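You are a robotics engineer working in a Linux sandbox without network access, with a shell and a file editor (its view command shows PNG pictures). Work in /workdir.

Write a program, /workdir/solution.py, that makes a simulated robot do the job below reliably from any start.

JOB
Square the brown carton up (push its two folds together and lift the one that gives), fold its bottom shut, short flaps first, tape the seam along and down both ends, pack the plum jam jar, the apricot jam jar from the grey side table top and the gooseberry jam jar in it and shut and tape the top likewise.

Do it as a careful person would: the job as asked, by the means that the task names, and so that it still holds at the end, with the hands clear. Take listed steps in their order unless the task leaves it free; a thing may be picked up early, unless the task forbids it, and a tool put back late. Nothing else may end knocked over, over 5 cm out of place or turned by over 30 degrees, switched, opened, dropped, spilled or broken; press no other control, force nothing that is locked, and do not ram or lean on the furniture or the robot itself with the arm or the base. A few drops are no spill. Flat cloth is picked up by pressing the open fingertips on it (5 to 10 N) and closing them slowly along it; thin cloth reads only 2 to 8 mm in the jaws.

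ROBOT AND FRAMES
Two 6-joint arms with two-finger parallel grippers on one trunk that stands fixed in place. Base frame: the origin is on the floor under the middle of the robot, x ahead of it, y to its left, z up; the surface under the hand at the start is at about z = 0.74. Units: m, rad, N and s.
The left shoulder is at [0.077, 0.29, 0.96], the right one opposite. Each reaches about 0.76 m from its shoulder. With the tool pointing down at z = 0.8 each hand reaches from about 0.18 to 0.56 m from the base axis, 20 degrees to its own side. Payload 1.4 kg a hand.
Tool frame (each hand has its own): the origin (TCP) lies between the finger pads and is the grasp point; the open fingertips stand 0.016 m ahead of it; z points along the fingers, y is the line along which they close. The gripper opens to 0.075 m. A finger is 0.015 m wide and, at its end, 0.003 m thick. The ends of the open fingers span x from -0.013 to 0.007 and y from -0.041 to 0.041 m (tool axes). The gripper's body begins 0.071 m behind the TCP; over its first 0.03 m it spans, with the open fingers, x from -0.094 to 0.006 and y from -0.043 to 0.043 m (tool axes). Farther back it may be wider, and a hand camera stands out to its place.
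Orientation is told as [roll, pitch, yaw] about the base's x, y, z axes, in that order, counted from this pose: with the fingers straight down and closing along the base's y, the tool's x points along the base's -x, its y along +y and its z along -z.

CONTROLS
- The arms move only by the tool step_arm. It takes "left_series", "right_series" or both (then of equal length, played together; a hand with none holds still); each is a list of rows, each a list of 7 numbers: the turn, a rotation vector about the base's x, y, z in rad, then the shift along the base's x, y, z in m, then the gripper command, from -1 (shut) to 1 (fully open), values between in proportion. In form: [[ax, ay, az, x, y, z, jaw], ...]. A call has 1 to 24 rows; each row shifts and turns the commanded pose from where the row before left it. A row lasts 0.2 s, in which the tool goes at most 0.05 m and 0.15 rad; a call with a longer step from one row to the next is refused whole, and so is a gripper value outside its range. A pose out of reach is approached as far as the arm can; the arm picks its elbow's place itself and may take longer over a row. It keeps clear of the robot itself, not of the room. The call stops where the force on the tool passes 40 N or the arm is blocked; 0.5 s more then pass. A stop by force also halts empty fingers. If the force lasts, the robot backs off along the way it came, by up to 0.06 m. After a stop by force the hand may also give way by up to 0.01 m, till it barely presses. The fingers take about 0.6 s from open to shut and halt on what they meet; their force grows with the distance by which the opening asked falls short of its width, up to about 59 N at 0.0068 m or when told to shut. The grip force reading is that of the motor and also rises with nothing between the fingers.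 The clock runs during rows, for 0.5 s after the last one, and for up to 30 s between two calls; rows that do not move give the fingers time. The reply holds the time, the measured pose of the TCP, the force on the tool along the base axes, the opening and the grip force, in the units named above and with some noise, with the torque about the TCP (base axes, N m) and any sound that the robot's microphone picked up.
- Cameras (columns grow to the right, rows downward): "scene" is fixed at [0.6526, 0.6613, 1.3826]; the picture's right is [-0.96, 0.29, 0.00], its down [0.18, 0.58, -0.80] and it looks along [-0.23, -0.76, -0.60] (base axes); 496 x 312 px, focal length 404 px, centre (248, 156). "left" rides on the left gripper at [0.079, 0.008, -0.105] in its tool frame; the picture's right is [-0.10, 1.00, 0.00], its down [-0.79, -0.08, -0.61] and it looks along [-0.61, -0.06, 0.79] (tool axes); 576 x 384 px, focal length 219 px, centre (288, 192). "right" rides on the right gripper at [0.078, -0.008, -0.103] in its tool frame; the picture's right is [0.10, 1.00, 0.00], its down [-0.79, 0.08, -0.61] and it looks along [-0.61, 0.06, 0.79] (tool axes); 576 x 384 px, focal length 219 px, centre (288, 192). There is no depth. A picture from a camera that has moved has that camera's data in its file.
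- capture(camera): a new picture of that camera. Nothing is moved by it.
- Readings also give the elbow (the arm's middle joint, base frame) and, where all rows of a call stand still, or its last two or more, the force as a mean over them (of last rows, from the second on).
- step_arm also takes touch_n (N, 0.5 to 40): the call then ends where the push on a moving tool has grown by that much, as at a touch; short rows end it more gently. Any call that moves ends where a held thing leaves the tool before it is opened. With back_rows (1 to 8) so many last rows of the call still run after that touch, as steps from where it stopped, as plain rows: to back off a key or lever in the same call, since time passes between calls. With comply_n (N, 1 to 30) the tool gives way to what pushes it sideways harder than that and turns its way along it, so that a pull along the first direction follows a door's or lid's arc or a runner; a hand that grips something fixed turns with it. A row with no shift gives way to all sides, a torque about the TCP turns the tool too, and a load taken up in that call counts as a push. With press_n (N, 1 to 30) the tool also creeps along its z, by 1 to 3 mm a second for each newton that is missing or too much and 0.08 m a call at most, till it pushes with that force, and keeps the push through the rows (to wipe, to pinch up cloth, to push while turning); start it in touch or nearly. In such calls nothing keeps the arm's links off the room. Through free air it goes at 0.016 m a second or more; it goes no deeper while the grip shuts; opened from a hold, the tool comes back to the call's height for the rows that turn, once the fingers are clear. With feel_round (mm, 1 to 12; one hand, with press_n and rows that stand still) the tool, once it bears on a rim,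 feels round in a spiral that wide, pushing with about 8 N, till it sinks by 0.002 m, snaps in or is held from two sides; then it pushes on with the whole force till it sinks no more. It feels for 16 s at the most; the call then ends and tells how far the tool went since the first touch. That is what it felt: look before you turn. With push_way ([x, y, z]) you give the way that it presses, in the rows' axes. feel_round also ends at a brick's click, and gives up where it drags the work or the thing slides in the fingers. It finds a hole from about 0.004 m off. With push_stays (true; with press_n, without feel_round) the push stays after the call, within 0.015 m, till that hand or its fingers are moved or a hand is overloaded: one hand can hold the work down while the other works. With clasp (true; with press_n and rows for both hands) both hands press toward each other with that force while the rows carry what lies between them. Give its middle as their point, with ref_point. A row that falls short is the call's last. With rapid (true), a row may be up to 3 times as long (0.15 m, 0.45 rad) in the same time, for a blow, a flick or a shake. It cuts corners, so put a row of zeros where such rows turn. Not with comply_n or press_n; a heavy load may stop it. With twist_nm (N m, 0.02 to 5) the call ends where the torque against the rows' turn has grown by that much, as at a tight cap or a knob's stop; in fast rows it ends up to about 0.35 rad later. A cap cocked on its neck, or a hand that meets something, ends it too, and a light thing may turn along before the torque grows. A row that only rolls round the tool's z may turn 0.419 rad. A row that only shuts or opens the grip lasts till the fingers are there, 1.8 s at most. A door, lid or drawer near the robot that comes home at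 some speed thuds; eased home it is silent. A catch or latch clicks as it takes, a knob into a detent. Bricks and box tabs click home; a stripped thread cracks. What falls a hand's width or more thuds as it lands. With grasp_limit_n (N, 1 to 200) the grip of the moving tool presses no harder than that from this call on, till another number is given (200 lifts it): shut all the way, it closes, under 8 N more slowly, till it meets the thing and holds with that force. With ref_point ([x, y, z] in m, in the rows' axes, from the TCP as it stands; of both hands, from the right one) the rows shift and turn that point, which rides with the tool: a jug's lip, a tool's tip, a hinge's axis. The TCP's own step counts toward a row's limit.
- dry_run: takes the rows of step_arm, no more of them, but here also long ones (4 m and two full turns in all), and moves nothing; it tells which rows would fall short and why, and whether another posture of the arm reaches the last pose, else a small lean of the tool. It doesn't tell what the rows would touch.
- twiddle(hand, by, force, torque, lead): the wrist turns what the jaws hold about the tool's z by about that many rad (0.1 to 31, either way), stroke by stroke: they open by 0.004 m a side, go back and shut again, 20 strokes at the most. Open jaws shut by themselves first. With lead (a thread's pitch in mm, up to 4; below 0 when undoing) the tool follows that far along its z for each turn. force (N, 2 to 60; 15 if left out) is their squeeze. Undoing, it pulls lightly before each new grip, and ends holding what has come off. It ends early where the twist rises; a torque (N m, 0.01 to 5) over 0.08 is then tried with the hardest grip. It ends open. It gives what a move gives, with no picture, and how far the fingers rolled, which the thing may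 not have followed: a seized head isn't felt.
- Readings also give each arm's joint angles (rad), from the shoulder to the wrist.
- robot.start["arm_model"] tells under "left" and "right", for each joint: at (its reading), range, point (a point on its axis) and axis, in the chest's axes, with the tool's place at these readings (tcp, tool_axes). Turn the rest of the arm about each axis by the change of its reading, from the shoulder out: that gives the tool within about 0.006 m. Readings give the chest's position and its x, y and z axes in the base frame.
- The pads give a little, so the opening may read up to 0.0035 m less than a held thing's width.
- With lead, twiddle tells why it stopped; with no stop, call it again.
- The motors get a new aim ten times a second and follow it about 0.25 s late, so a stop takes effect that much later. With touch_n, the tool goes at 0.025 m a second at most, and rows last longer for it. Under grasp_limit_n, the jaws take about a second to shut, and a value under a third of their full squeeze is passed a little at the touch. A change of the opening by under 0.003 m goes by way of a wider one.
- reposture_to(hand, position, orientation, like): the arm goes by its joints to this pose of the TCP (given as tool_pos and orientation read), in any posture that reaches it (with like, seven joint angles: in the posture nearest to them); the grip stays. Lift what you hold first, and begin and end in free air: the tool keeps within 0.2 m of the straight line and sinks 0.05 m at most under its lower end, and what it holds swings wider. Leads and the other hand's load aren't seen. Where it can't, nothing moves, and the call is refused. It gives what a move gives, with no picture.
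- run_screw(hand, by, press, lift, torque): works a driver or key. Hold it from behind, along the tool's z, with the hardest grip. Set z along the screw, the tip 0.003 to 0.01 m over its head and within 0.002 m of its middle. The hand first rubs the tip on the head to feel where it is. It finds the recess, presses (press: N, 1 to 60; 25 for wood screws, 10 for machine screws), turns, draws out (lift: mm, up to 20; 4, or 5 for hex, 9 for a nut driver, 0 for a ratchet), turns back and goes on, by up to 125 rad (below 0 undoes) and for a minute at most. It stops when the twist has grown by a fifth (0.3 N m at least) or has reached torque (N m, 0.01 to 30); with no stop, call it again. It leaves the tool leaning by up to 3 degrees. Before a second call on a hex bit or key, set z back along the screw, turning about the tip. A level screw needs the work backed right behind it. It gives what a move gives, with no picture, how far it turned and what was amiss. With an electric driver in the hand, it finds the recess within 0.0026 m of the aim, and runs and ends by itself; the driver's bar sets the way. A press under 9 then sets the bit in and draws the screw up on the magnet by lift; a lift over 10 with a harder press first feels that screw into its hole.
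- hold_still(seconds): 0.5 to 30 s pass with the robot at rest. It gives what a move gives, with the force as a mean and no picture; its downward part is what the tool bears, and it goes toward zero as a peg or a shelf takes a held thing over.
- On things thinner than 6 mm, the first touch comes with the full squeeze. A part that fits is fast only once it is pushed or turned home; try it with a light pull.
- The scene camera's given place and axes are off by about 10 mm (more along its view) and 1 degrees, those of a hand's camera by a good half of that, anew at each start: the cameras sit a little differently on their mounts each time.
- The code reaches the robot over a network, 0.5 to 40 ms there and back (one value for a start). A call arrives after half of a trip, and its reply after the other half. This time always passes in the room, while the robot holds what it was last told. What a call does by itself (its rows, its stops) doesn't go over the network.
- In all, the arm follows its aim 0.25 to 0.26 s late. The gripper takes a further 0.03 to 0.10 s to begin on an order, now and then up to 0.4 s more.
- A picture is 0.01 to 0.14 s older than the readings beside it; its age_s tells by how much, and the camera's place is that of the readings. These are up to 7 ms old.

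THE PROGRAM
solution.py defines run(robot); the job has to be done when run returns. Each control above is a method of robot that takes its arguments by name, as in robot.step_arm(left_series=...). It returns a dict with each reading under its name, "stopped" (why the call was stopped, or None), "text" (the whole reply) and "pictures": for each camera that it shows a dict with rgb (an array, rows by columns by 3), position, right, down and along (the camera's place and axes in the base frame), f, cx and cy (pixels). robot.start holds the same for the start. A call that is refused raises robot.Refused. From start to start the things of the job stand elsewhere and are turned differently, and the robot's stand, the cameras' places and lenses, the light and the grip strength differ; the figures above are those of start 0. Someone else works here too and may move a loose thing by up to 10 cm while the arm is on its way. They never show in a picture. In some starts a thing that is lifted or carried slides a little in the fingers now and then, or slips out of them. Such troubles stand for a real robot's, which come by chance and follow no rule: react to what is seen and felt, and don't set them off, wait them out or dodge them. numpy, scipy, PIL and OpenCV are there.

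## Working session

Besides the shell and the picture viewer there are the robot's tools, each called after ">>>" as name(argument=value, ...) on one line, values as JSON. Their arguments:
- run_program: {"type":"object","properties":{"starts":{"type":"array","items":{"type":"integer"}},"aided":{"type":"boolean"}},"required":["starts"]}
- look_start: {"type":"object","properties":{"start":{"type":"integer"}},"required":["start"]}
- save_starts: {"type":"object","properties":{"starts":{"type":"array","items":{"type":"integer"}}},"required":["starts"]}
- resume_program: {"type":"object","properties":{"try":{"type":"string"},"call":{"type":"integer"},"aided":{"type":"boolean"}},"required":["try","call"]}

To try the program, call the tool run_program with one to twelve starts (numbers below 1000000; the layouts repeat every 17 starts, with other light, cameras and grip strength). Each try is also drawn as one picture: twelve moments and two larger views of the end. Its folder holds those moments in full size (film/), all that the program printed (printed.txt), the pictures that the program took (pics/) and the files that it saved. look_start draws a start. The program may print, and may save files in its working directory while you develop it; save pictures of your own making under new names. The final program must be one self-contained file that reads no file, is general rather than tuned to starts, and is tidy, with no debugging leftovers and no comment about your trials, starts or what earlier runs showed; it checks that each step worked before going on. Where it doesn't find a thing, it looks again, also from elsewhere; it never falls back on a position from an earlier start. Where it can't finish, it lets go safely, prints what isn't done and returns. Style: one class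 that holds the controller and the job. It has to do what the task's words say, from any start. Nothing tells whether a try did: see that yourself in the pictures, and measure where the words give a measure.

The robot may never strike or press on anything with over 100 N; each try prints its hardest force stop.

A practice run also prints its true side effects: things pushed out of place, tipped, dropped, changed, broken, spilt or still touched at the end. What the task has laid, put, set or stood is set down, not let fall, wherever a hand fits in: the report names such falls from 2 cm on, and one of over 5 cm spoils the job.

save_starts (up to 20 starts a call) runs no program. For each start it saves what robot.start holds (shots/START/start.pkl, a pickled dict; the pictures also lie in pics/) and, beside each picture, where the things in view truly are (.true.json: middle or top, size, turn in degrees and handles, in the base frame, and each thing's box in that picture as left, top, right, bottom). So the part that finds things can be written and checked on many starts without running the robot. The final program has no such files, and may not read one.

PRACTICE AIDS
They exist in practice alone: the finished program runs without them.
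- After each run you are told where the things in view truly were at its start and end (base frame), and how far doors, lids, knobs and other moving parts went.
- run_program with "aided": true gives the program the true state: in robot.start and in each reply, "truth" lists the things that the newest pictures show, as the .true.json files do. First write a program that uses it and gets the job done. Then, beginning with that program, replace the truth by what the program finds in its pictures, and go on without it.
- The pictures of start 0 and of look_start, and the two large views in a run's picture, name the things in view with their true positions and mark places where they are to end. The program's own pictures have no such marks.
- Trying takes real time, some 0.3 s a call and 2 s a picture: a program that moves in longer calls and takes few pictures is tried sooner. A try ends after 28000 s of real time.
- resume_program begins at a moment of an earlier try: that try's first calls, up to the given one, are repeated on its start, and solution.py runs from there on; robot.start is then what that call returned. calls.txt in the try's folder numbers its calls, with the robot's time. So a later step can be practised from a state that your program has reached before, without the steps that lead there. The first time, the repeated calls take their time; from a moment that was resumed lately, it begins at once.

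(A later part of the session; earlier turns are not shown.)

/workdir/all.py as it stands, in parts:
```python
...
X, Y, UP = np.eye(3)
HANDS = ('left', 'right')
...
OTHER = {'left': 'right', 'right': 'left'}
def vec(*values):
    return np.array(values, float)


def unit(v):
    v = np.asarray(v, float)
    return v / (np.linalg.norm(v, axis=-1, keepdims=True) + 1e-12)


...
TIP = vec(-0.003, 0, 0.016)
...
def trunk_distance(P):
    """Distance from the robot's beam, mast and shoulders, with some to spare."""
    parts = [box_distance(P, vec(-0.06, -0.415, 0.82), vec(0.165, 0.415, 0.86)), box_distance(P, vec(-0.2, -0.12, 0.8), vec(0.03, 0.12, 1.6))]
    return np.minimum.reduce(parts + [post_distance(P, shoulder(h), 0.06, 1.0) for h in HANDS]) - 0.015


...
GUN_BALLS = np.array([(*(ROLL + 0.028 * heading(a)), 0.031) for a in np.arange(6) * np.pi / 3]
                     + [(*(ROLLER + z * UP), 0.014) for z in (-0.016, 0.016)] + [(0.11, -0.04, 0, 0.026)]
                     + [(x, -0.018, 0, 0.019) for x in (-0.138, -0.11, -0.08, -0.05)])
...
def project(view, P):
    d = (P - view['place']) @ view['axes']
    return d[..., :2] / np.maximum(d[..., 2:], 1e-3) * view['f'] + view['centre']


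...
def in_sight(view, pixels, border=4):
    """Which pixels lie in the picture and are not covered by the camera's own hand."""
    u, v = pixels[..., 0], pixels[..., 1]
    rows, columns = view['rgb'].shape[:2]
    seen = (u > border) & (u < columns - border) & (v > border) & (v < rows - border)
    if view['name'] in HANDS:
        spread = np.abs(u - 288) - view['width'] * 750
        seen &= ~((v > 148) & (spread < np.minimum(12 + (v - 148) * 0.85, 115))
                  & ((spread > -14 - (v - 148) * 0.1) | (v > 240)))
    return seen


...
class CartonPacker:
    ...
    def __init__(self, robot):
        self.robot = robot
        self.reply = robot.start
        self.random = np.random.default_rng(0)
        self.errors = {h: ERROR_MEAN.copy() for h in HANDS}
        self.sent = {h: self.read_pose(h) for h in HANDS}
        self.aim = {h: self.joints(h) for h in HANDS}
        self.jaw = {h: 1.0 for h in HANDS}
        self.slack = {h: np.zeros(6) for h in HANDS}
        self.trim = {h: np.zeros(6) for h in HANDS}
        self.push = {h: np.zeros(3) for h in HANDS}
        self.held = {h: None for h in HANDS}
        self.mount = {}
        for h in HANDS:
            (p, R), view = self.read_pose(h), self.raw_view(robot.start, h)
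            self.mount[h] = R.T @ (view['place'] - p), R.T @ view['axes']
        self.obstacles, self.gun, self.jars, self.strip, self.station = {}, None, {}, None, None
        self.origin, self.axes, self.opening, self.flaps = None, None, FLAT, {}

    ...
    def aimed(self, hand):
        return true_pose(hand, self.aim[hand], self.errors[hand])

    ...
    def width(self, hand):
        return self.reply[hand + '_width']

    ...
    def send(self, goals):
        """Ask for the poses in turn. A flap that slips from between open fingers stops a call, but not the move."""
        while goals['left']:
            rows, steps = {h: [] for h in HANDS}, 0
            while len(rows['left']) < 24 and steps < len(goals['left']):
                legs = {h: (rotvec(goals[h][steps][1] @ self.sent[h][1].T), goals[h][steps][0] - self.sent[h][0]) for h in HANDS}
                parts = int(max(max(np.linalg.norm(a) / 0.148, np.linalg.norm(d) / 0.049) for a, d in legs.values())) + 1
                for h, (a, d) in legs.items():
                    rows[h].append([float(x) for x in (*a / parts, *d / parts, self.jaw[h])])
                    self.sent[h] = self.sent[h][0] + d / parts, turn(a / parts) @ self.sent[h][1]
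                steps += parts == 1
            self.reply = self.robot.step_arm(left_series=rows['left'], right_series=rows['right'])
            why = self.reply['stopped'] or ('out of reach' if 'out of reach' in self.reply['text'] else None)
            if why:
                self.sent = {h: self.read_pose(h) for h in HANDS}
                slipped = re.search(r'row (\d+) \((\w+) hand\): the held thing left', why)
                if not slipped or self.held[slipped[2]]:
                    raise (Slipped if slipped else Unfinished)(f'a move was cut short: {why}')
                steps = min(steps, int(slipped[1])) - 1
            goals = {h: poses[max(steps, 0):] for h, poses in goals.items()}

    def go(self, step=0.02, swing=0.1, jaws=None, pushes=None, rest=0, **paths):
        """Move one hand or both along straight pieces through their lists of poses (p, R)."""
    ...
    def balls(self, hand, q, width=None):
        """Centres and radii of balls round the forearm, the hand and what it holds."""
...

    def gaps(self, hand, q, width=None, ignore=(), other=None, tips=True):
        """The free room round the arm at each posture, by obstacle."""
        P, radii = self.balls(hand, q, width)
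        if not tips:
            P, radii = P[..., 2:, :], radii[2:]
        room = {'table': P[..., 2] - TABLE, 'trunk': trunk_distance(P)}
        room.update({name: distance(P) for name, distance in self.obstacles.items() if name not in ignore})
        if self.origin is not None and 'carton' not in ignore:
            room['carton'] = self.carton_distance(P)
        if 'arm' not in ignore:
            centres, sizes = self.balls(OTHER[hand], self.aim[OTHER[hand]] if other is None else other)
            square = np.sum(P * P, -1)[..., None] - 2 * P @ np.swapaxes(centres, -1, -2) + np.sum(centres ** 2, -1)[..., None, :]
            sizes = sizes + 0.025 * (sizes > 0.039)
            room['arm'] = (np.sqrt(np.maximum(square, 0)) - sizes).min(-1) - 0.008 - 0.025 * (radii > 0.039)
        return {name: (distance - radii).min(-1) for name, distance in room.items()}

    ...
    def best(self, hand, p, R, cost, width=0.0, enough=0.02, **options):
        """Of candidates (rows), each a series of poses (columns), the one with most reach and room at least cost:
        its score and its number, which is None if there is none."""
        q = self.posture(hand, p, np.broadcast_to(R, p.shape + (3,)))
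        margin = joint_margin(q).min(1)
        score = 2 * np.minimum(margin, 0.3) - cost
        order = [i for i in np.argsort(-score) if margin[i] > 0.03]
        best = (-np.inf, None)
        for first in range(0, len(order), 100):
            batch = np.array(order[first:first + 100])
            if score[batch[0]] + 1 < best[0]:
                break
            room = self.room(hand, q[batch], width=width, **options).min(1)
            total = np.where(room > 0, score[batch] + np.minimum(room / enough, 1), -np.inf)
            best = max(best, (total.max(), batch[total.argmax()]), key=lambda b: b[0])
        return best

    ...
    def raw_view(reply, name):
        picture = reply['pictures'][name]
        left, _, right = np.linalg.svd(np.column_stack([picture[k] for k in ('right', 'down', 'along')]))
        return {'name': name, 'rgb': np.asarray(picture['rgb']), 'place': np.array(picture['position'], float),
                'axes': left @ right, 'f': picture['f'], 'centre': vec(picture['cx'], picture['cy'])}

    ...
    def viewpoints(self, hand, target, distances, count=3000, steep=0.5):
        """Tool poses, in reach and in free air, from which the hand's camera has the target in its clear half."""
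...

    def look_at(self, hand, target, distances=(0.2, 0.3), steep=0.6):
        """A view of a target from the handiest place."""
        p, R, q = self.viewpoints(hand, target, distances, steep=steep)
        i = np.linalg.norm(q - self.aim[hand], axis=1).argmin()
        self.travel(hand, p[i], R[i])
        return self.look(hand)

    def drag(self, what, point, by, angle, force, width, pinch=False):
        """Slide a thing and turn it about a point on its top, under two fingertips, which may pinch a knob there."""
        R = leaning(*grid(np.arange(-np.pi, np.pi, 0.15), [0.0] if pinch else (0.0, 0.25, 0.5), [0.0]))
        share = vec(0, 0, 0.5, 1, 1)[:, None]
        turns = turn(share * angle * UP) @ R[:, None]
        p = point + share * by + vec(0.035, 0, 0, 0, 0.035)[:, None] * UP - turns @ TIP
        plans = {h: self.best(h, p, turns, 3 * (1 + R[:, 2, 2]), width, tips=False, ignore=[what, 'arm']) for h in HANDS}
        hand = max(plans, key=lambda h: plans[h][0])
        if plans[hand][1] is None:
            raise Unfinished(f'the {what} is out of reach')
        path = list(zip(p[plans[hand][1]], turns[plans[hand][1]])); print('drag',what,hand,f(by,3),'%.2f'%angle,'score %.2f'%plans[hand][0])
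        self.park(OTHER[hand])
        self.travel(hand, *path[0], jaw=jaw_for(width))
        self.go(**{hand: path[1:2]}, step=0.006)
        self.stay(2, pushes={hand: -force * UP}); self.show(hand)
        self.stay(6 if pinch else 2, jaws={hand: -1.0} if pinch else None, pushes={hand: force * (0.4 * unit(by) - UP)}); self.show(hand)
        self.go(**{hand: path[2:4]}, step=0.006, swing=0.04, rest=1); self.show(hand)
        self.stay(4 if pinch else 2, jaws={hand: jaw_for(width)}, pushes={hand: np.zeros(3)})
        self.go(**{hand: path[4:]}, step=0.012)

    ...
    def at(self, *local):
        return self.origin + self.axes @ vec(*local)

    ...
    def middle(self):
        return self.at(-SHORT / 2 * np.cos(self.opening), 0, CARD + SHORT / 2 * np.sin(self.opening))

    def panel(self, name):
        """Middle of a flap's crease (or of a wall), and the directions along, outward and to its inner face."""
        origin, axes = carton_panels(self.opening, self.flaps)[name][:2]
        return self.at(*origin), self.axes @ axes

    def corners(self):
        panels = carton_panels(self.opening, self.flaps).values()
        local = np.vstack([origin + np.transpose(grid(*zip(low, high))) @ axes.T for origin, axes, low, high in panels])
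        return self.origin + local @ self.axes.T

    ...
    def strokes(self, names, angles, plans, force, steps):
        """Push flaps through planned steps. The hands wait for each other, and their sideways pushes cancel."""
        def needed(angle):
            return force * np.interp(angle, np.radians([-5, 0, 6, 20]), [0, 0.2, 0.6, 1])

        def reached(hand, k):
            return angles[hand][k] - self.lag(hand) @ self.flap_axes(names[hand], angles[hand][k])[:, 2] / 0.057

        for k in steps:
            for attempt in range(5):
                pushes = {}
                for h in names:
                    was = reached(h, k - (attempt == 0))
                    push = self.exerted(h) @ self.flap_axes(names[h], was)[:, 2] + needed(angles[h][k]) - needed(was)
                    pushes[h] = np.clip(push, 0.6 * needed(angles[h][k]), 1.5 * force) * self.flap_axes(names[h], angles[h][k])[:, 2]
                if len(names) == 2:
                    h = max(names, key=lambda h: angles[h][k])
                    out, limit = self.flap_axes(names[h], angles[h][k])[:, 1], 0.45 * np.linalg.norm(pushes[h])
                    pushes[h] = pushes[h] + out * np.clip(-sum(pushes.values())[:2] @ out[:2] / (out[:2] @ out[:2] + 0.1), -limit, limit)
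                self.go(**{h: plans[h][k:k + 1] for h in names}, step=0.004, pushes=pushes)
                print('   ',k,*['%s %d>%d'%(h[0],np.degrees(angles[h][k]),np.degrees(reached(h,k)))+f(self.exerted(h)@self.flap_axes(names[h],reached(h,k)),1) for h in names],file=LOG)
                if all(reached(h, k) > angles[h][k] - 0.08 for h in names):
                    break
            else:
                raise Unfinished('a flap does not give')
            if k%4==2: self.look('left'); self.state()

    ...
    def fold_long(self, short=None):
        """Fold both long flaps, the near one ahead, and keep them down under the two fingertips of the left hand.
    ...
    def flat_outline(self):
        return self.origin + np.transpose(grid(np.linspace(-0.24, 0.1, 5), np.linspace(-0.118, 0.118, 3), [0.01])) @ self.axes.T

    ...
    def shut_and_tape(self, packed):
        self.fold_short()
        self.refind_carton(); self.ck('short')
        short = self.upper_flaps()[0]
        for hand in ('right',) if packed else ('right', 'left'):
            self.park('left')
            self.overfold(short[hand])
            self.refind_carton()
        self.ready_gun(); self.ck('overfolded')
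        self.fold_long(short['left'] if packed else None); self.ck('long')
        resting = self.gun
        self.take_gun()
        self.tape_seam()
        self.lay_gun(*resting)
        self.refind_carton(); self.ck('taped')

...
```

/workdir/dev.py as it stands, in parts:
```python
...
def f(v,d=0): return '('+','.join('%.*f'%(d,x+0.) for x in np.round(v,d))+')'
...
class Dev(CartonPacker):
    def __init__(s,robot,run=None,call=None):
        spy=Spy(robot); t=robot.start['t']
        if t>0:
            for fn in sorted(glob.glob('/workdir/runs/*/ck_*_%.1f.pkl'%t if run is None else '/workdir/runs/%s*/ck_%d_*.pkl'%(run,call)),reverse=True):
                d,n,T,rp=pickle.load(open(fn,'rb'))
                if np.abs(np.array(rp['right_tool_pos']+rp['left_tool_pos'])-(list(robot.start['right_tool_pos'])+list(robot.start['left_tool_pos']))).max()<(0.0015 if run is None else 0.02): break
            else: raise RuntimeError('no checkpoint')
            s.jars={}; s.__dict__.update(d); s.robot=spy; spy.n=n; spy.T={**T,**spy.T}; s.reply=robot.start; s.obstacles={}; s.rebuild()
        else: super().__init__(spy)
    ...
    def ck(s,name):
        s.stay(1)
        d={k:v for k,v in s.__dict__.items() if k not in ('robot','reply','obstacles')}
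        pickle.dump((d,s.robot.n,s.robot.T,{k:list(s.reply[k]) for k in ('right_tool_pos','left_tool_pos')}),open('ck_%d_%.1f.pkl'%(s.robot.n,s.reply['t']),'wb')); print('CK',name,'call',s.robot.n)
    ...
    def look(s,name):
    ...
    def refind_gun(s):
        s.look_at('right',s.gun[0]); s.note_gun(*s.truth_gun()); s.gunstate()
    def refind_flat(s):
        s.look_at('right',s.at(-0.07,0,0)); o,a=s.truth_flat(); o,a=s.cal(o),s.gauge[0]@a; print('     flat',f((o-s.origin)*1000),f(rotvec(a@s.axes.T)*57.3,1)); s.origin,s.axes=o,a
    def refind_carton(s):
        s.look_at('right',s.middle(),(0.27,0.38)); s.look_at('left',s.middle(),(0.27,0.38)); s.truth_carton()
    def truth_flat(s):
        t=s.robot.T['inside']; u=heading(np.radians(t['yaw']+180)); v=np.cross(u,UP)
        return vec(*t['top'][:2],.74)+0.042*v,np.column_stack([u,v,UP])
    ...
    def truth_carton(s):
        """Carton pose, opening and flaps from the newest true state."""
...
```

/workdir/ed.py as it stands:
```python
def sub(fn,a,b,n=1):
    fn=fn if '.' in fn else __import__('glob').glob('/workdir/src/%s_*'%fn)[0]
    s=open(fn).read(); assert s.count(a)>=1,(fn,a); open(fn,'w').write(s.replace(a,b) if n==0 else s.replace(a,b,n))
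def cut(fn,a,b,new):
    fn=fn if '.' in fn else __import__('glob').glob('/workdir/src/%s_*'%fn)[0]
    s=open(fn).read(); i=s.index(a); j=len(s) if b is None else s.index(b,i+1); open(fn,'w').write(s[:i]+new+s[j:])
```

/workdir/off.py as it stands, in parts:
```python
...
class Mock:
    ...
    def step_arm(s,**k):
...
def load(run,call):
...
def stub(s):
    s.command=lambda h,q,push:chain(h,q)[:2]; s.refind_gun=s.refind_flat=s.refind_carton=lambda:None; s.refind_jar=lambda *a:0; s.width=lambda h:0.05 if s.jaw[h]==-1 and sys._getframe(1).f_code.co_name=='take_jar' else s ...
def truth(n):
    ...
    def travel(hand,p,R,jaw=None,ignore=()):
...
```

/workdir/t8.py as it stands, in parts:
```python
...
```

View /workdir/v/m.png

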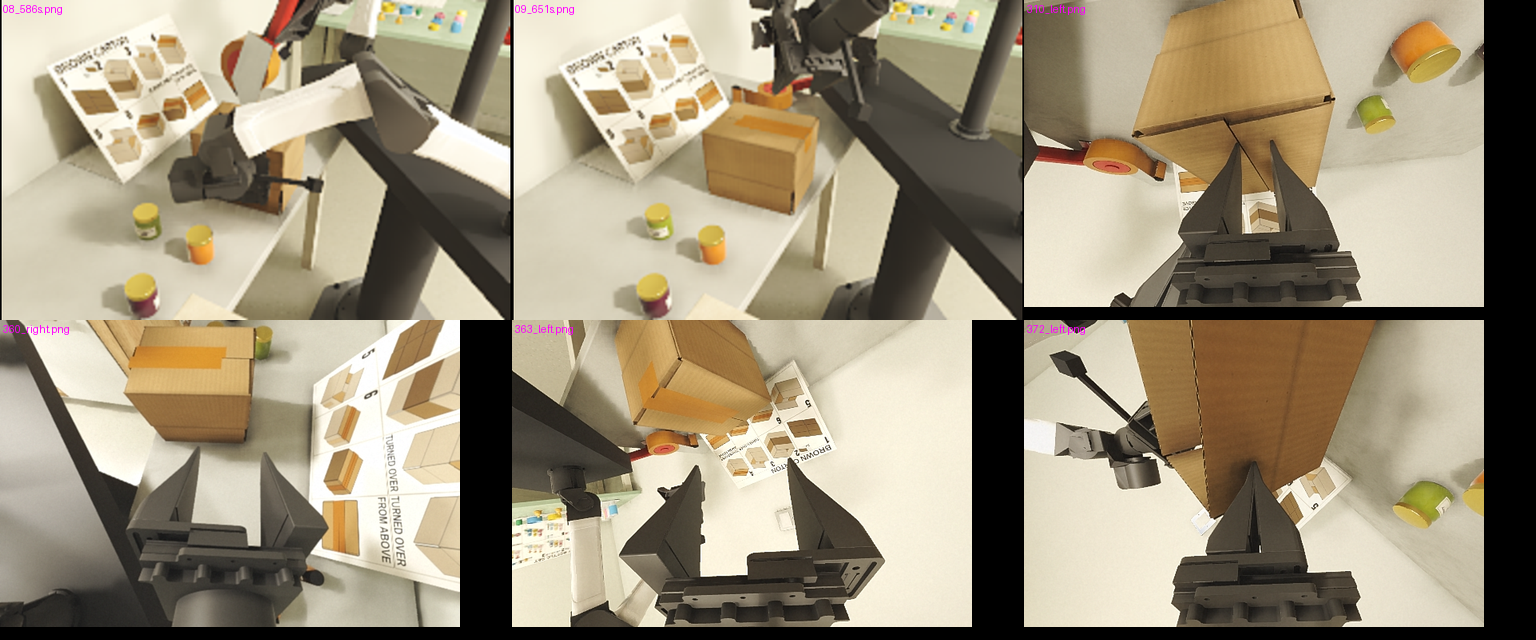

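```bash
cd /workdir; grep -n -E 'heard|roller' runs/066_start2/printed.txt | cut -c1-110 | head -14; cat > e1.py <<'EOF'
from ed import *
sub('e','''                self.go(**{h: plans[h][k:k + 1] for h in names}, step=0.004, pushes=pushes)
''','''                    levers = {h: self.panel(names[h][0])[1][:, 2] * 0 + self.aimed(h)[0] + self.aimed(h)[1] @ TIP - self.middle() for h in names}
                    twist = sum(np.cross(levers[h], pushes[h])[2] for h in names)
                    apart = sum(abs(levers[h] @ self.panel(names[h][0])[1][:, 2]) for h in names)
                    for h in names:
                        limit = 0.3 * np.linalg.norm(pushes[h])
                        pushes[h] = pushes[h] + np.cross(UP, self.panel(names[h][0])[1][:, 2]) * np.clip(twist / apart, -limit, limit)
                self.go(**{h: plans[h][k:k + 1] for h in names}, step=0.004, pushes=pushes)
''')
sub('e',"self.panel(names[h][0])[1][:, 2] * 0 + ","")
sub('c','''            total = np.where(room > 0, score[batch] + np.minimum(room / enough, 1), -np.inf)
''','''            total = np.where(room > -0.003, score[batch] + np.where(room > 0, np.minimum(room / enough, 1), 500 * room - 1), -np.inf)
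''')
cut('c','    def look_at(','    def drag(','''    def look_at(self, hand, points, earlier=()):
        """A view of some points from a handy place that shows most of them, and not as the earlier views do."""
        target = points.mean(0)
        size = np.linalg.norm(points - target, axis=1).max()
        p, R, q = self.viewpoints(hand, target, (0.19 + 0.5 * size, 0.27 + size), count=6000)
        place = p + R @ self.mount[hand][0]
        view = {**self.raw_view(self.robot.start, hand), 'place': place[:, None], 'axes': R @ self.mount[hand][1], 'width': self.width(hand)}
        lines = place[:, None] + np.linspace(0.1, 0.9, 7)[:, None, None, None] * (points - place[:, None])
        seen = in_sight(view, project(view, points)) & (self.robot_distance(lines, OTHER[hand]) > 0).all(0)
        score = seen.mean(1) - 0.08 * np.linalg.norm(q - self.aim[hand], axis=1)
        for other in earlier:
            score -= np.maximum(unit(place - target) @ unit(other['place'] - target) - 0.6, 0)
        self.travel(hand, p[score.argmax()], R[score.argmax()])
        return self.look(hand)

''')
sub('c','''    def gaps(self''','''    def robot_distance(self, P, hand):
        """Distance from the trunk and from one arm."""
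        centres, sizes = self.balls(hand, self.aim[hand])
        square = np.sum(P * P, -1)[..., None] - 2 * P @ centres.T + np.sum(centres ** 2, -1)
        return np.minimum(trunk_distance(P) + 0.01, (np.sqrt(np.maximum(square, 0)) - sizes).min(-1) - 0.01)

    def gaps(self''')
sub('k',"self.fold_long(short['left'] if packed else None); self.ck('long')","self.fold_long(short['left'] if packed else None)\n        self.refind_carton(('right', 'right')); self.ck('long')")
sub('dev.py',"s.look_at('right',s.gun[0]);","s.look_at('right',s.gun[0]+GUN_BALLS[:,:3]@s.gun[1].T);")
sub('dev.py',"s.look_at('right',s.at(-0.07,0,0));","s.look_at('right',s.flat_outline());")
cut('dev.py',"    def refind_carton(s):","    def truth_flat","""    def refind_carton(s,hands=HANDS):
        V=[]
        for h in hands: V.append(s.look_at(h,s.corners()[::5],V))
        s.truth_carton()
""")
sub('off.py',"s.refind_gun=s.refind_flat=s.refind_carton=lambda:None","s.refind_gun=s.refind_flat=s.refind_carton=lambda *a:None")
sub('c','''            self.reply = self.robot.step_arm(left_series=rows['left'], right_series=rows['right'])
''','''            self.reply = self.robot.step_arm(left_series=rows['left'], right_series=rows['right'])
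            self.heard.update(re.findall(r'\\w+', ' '.join(re.findall(r'heard: (.*)', self.reply['text']))))
''')
sub('c','''        self.mount = {}
''','''        self.mount, self.heard = {}, set()
''')
sub('dev.py',"s.jars={}; s.__dict__","s.jars={}; s.heard=set(); s.__dict__")
sub('off.py',"s.jars={}; s.__dict__","s.jars={}; s.heard=set(); s.__dict__")
EOF
python3 e1.py; cat > t9.py <<'EOF'
from off import *
s=load('071',399); del s.refind_carton
s.look=lambda h:{'place':s.aimed(h)[0]}
t=time.time(); s.refind_carton(); print(time.time()-t,[f(s.aimed(h)[0],2) for h in HANDS])
EOF
python3 t9.py; timeout 500 python3 t8.py 3 5 9 12
```

```text
2:[652] -122 -50 roller (-120.1,-0.5,-52.0) a 98 F (-0.2,1.0,1.0) left (73,-11,3) (-0.6,0.9,-13.4)
3:   [657] heard: rip
4:[657] -116 -50 roller (-110.6,-0.3,-47.5) a 97 F (5.6,0.6,0.6) left (72,-12,2) (-2.4,0.7,-19.3)
5:   [658] heard: snap, rip, rip
6:[658] -116 -3 roller (-109.1,-1.1,3.0) a 98 F (5.4,1.0,1.2) left (72,-12,2) (-2.4,0.7,-19.3)
7:[659] -107 20 roller (-87.3,2.9,16.7) a 101 F (-0.4,1.1,0.9) left (72,-12,2) (-2.4,0.7,-19.3)
8:[660] -95 20 roller (-89.2,-0.2,18.8) a 98 F (-0.3,0.9,0.0) left (73,-10,3) (-0.8,0.6,-12.6)
9:[661] -93 12 roller (-85.8,0.5,11.7) a 99 F (-0.3,0.9,-5.8) left (72,-10,3) (-0.7,0.6,-12.4)
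10:   [662] heard: rip, rip, rip
11:[662] -30 12 roller (-29.0,0.1,12.4) a 90 F (0.3,0.7,-5.5) left (72,-10,3) (-0.9,0.7,-12.7)
13:   [668] heard: rip, rip, rip
14:   [669] heard: rip, rip, rip
15:[669] 82 12 roller (80.8,4.2,11.3) a 54 F (-1.4,-4.7,-9.1) left (81,-70,-36) (-0.9,0.8,-11.0)
16:   [670] heard: rip
== 3 done cpu 21 robot 820
== 5 done cpu 20 robot 858
== 9 done cpu 16 robot 791
== 12 done cpu 26 robot 853Traceback (most recent call last):
  File "/workdir/t9.py", line 4, in <module>
    t=time.time(); s.refind_carton(); print(time.time()-t,[f(s.aimed(h)[0],2) for h in HANDS])
                   ~~~~~~~~~~~~~~~^^
  File "/workdir/dev.py", line 77, in refind_carton
    for h in hands: V.append(s.look_at(h,s.corners()[::5],V))
                             ~~~~~~~~~^^^^^^^^^^^^^^^^^^^^^^
  File "/workdir/all.py", line 787, in look_at
    view = {**self.raw_view(self.robot.start, hand), 'place': place[:, None], 'axes': R @ self.mount[hand][1], 'width': self.width(hand)}
              ~~~~~~~~~~~~~^^^^^^^^^^^^^^^^^^^^^^^^
  File "/workdir/all.py", line 669, in raw_view
    picture = reply['pictures'][name]
              ~~~~~^^^^^^^^^^^^
KeyError: 'pictures'
```

```bash
cd /workdir; cat > e1.py <<'EOF'
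from ed import *
sub('b',"    rows, columns = view['rgb'].shape[:2]\n","    columns, rows = 2 * view['centre']\n")
sub('c',"view = {**self.raw_view(self.robot.start, hand), 'place'","view = {**self.lens[hand], 'place'")
sub('c',"self.mount, self.heard = {}, set()","self.mount, self.lens, self.heard = {}, {}, set()")
sub('c',"""R.T @ view['axes']
        self.obstacles""","""R.T @ view['axes']
            self.lens[h] = {key: view[key] for key in ('name', 'f', 'centre')}
        self.obstacles""")
for fn in ('dev.py','off.py'): sub(fn,"s.heard=set();","s.heard=set(); s.lens={h:dict(name=h,f=219.,centre=vec(288,192)) for h in HANDS};")
EOF
python3 e1.py; python3 t9.py; python3 - <<'EOF'
import json,glob
print({(j['cx'],j['cy']) for j in (json.load(open(f)) for f in glob.glob('/workdir/shots/*/pics/000_right.json'))} if 0 else open('/workdir/shots/5/pics/000_right.json').read()[:400])
EOF
```

```text
0.21474504470825195 ['(0.38,0.05,1.03)', '(0.26,-0.20,1.00)']
{"position": [0.2306, -0.3624, 1.1283], "right": [-0.1029, 0.9947, 0.0049], "down": [0.7962, 0.0794, 0.5999], "along": [0.5963, 0.0655, -0.8001], "f": 218.9, "cx": 288.0, "cy": 192.0, "age_s": 0.051}
```

```bash
cd /workdir; ls; wc -l src/*.py dev.py off.py; cat solution.py
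```

```text
__pycache__
all.py
an1.py
an2.py
an3.py
an4.py
an5.py
an6.py
an7.py
an8.py
bak
body.py
dev.py
e1.py
ed.py
lay.py
lib.py
log.txt
model.py
mont.py
off.py
pics
rd.py
runs
shots
solution.py
src
start0
t1.py
t2.py
t3.py
t4.py
t5.py
t6.py
t7.py
t8.py
t9.py
tips.py
v
viz.py
vw.py
   204 src/a_geometry.py
   166 src/b_things.py
   445 src/c_motion.py
   201 src/d_carton.py
   187 src/e_flaps.py
   133 src/f_tape.py
   111 src/g_jars.py
    88 src/h_layout.py
    67 src/k_job.py
   139 dev.py
    56 off.py
  1797 total
import sys; sys.path.insert(0,'/workdir')
from dev import *
def job(s): s.work(1)
def run(robot):
    job(Dev(robot,'069_start0',121))
```

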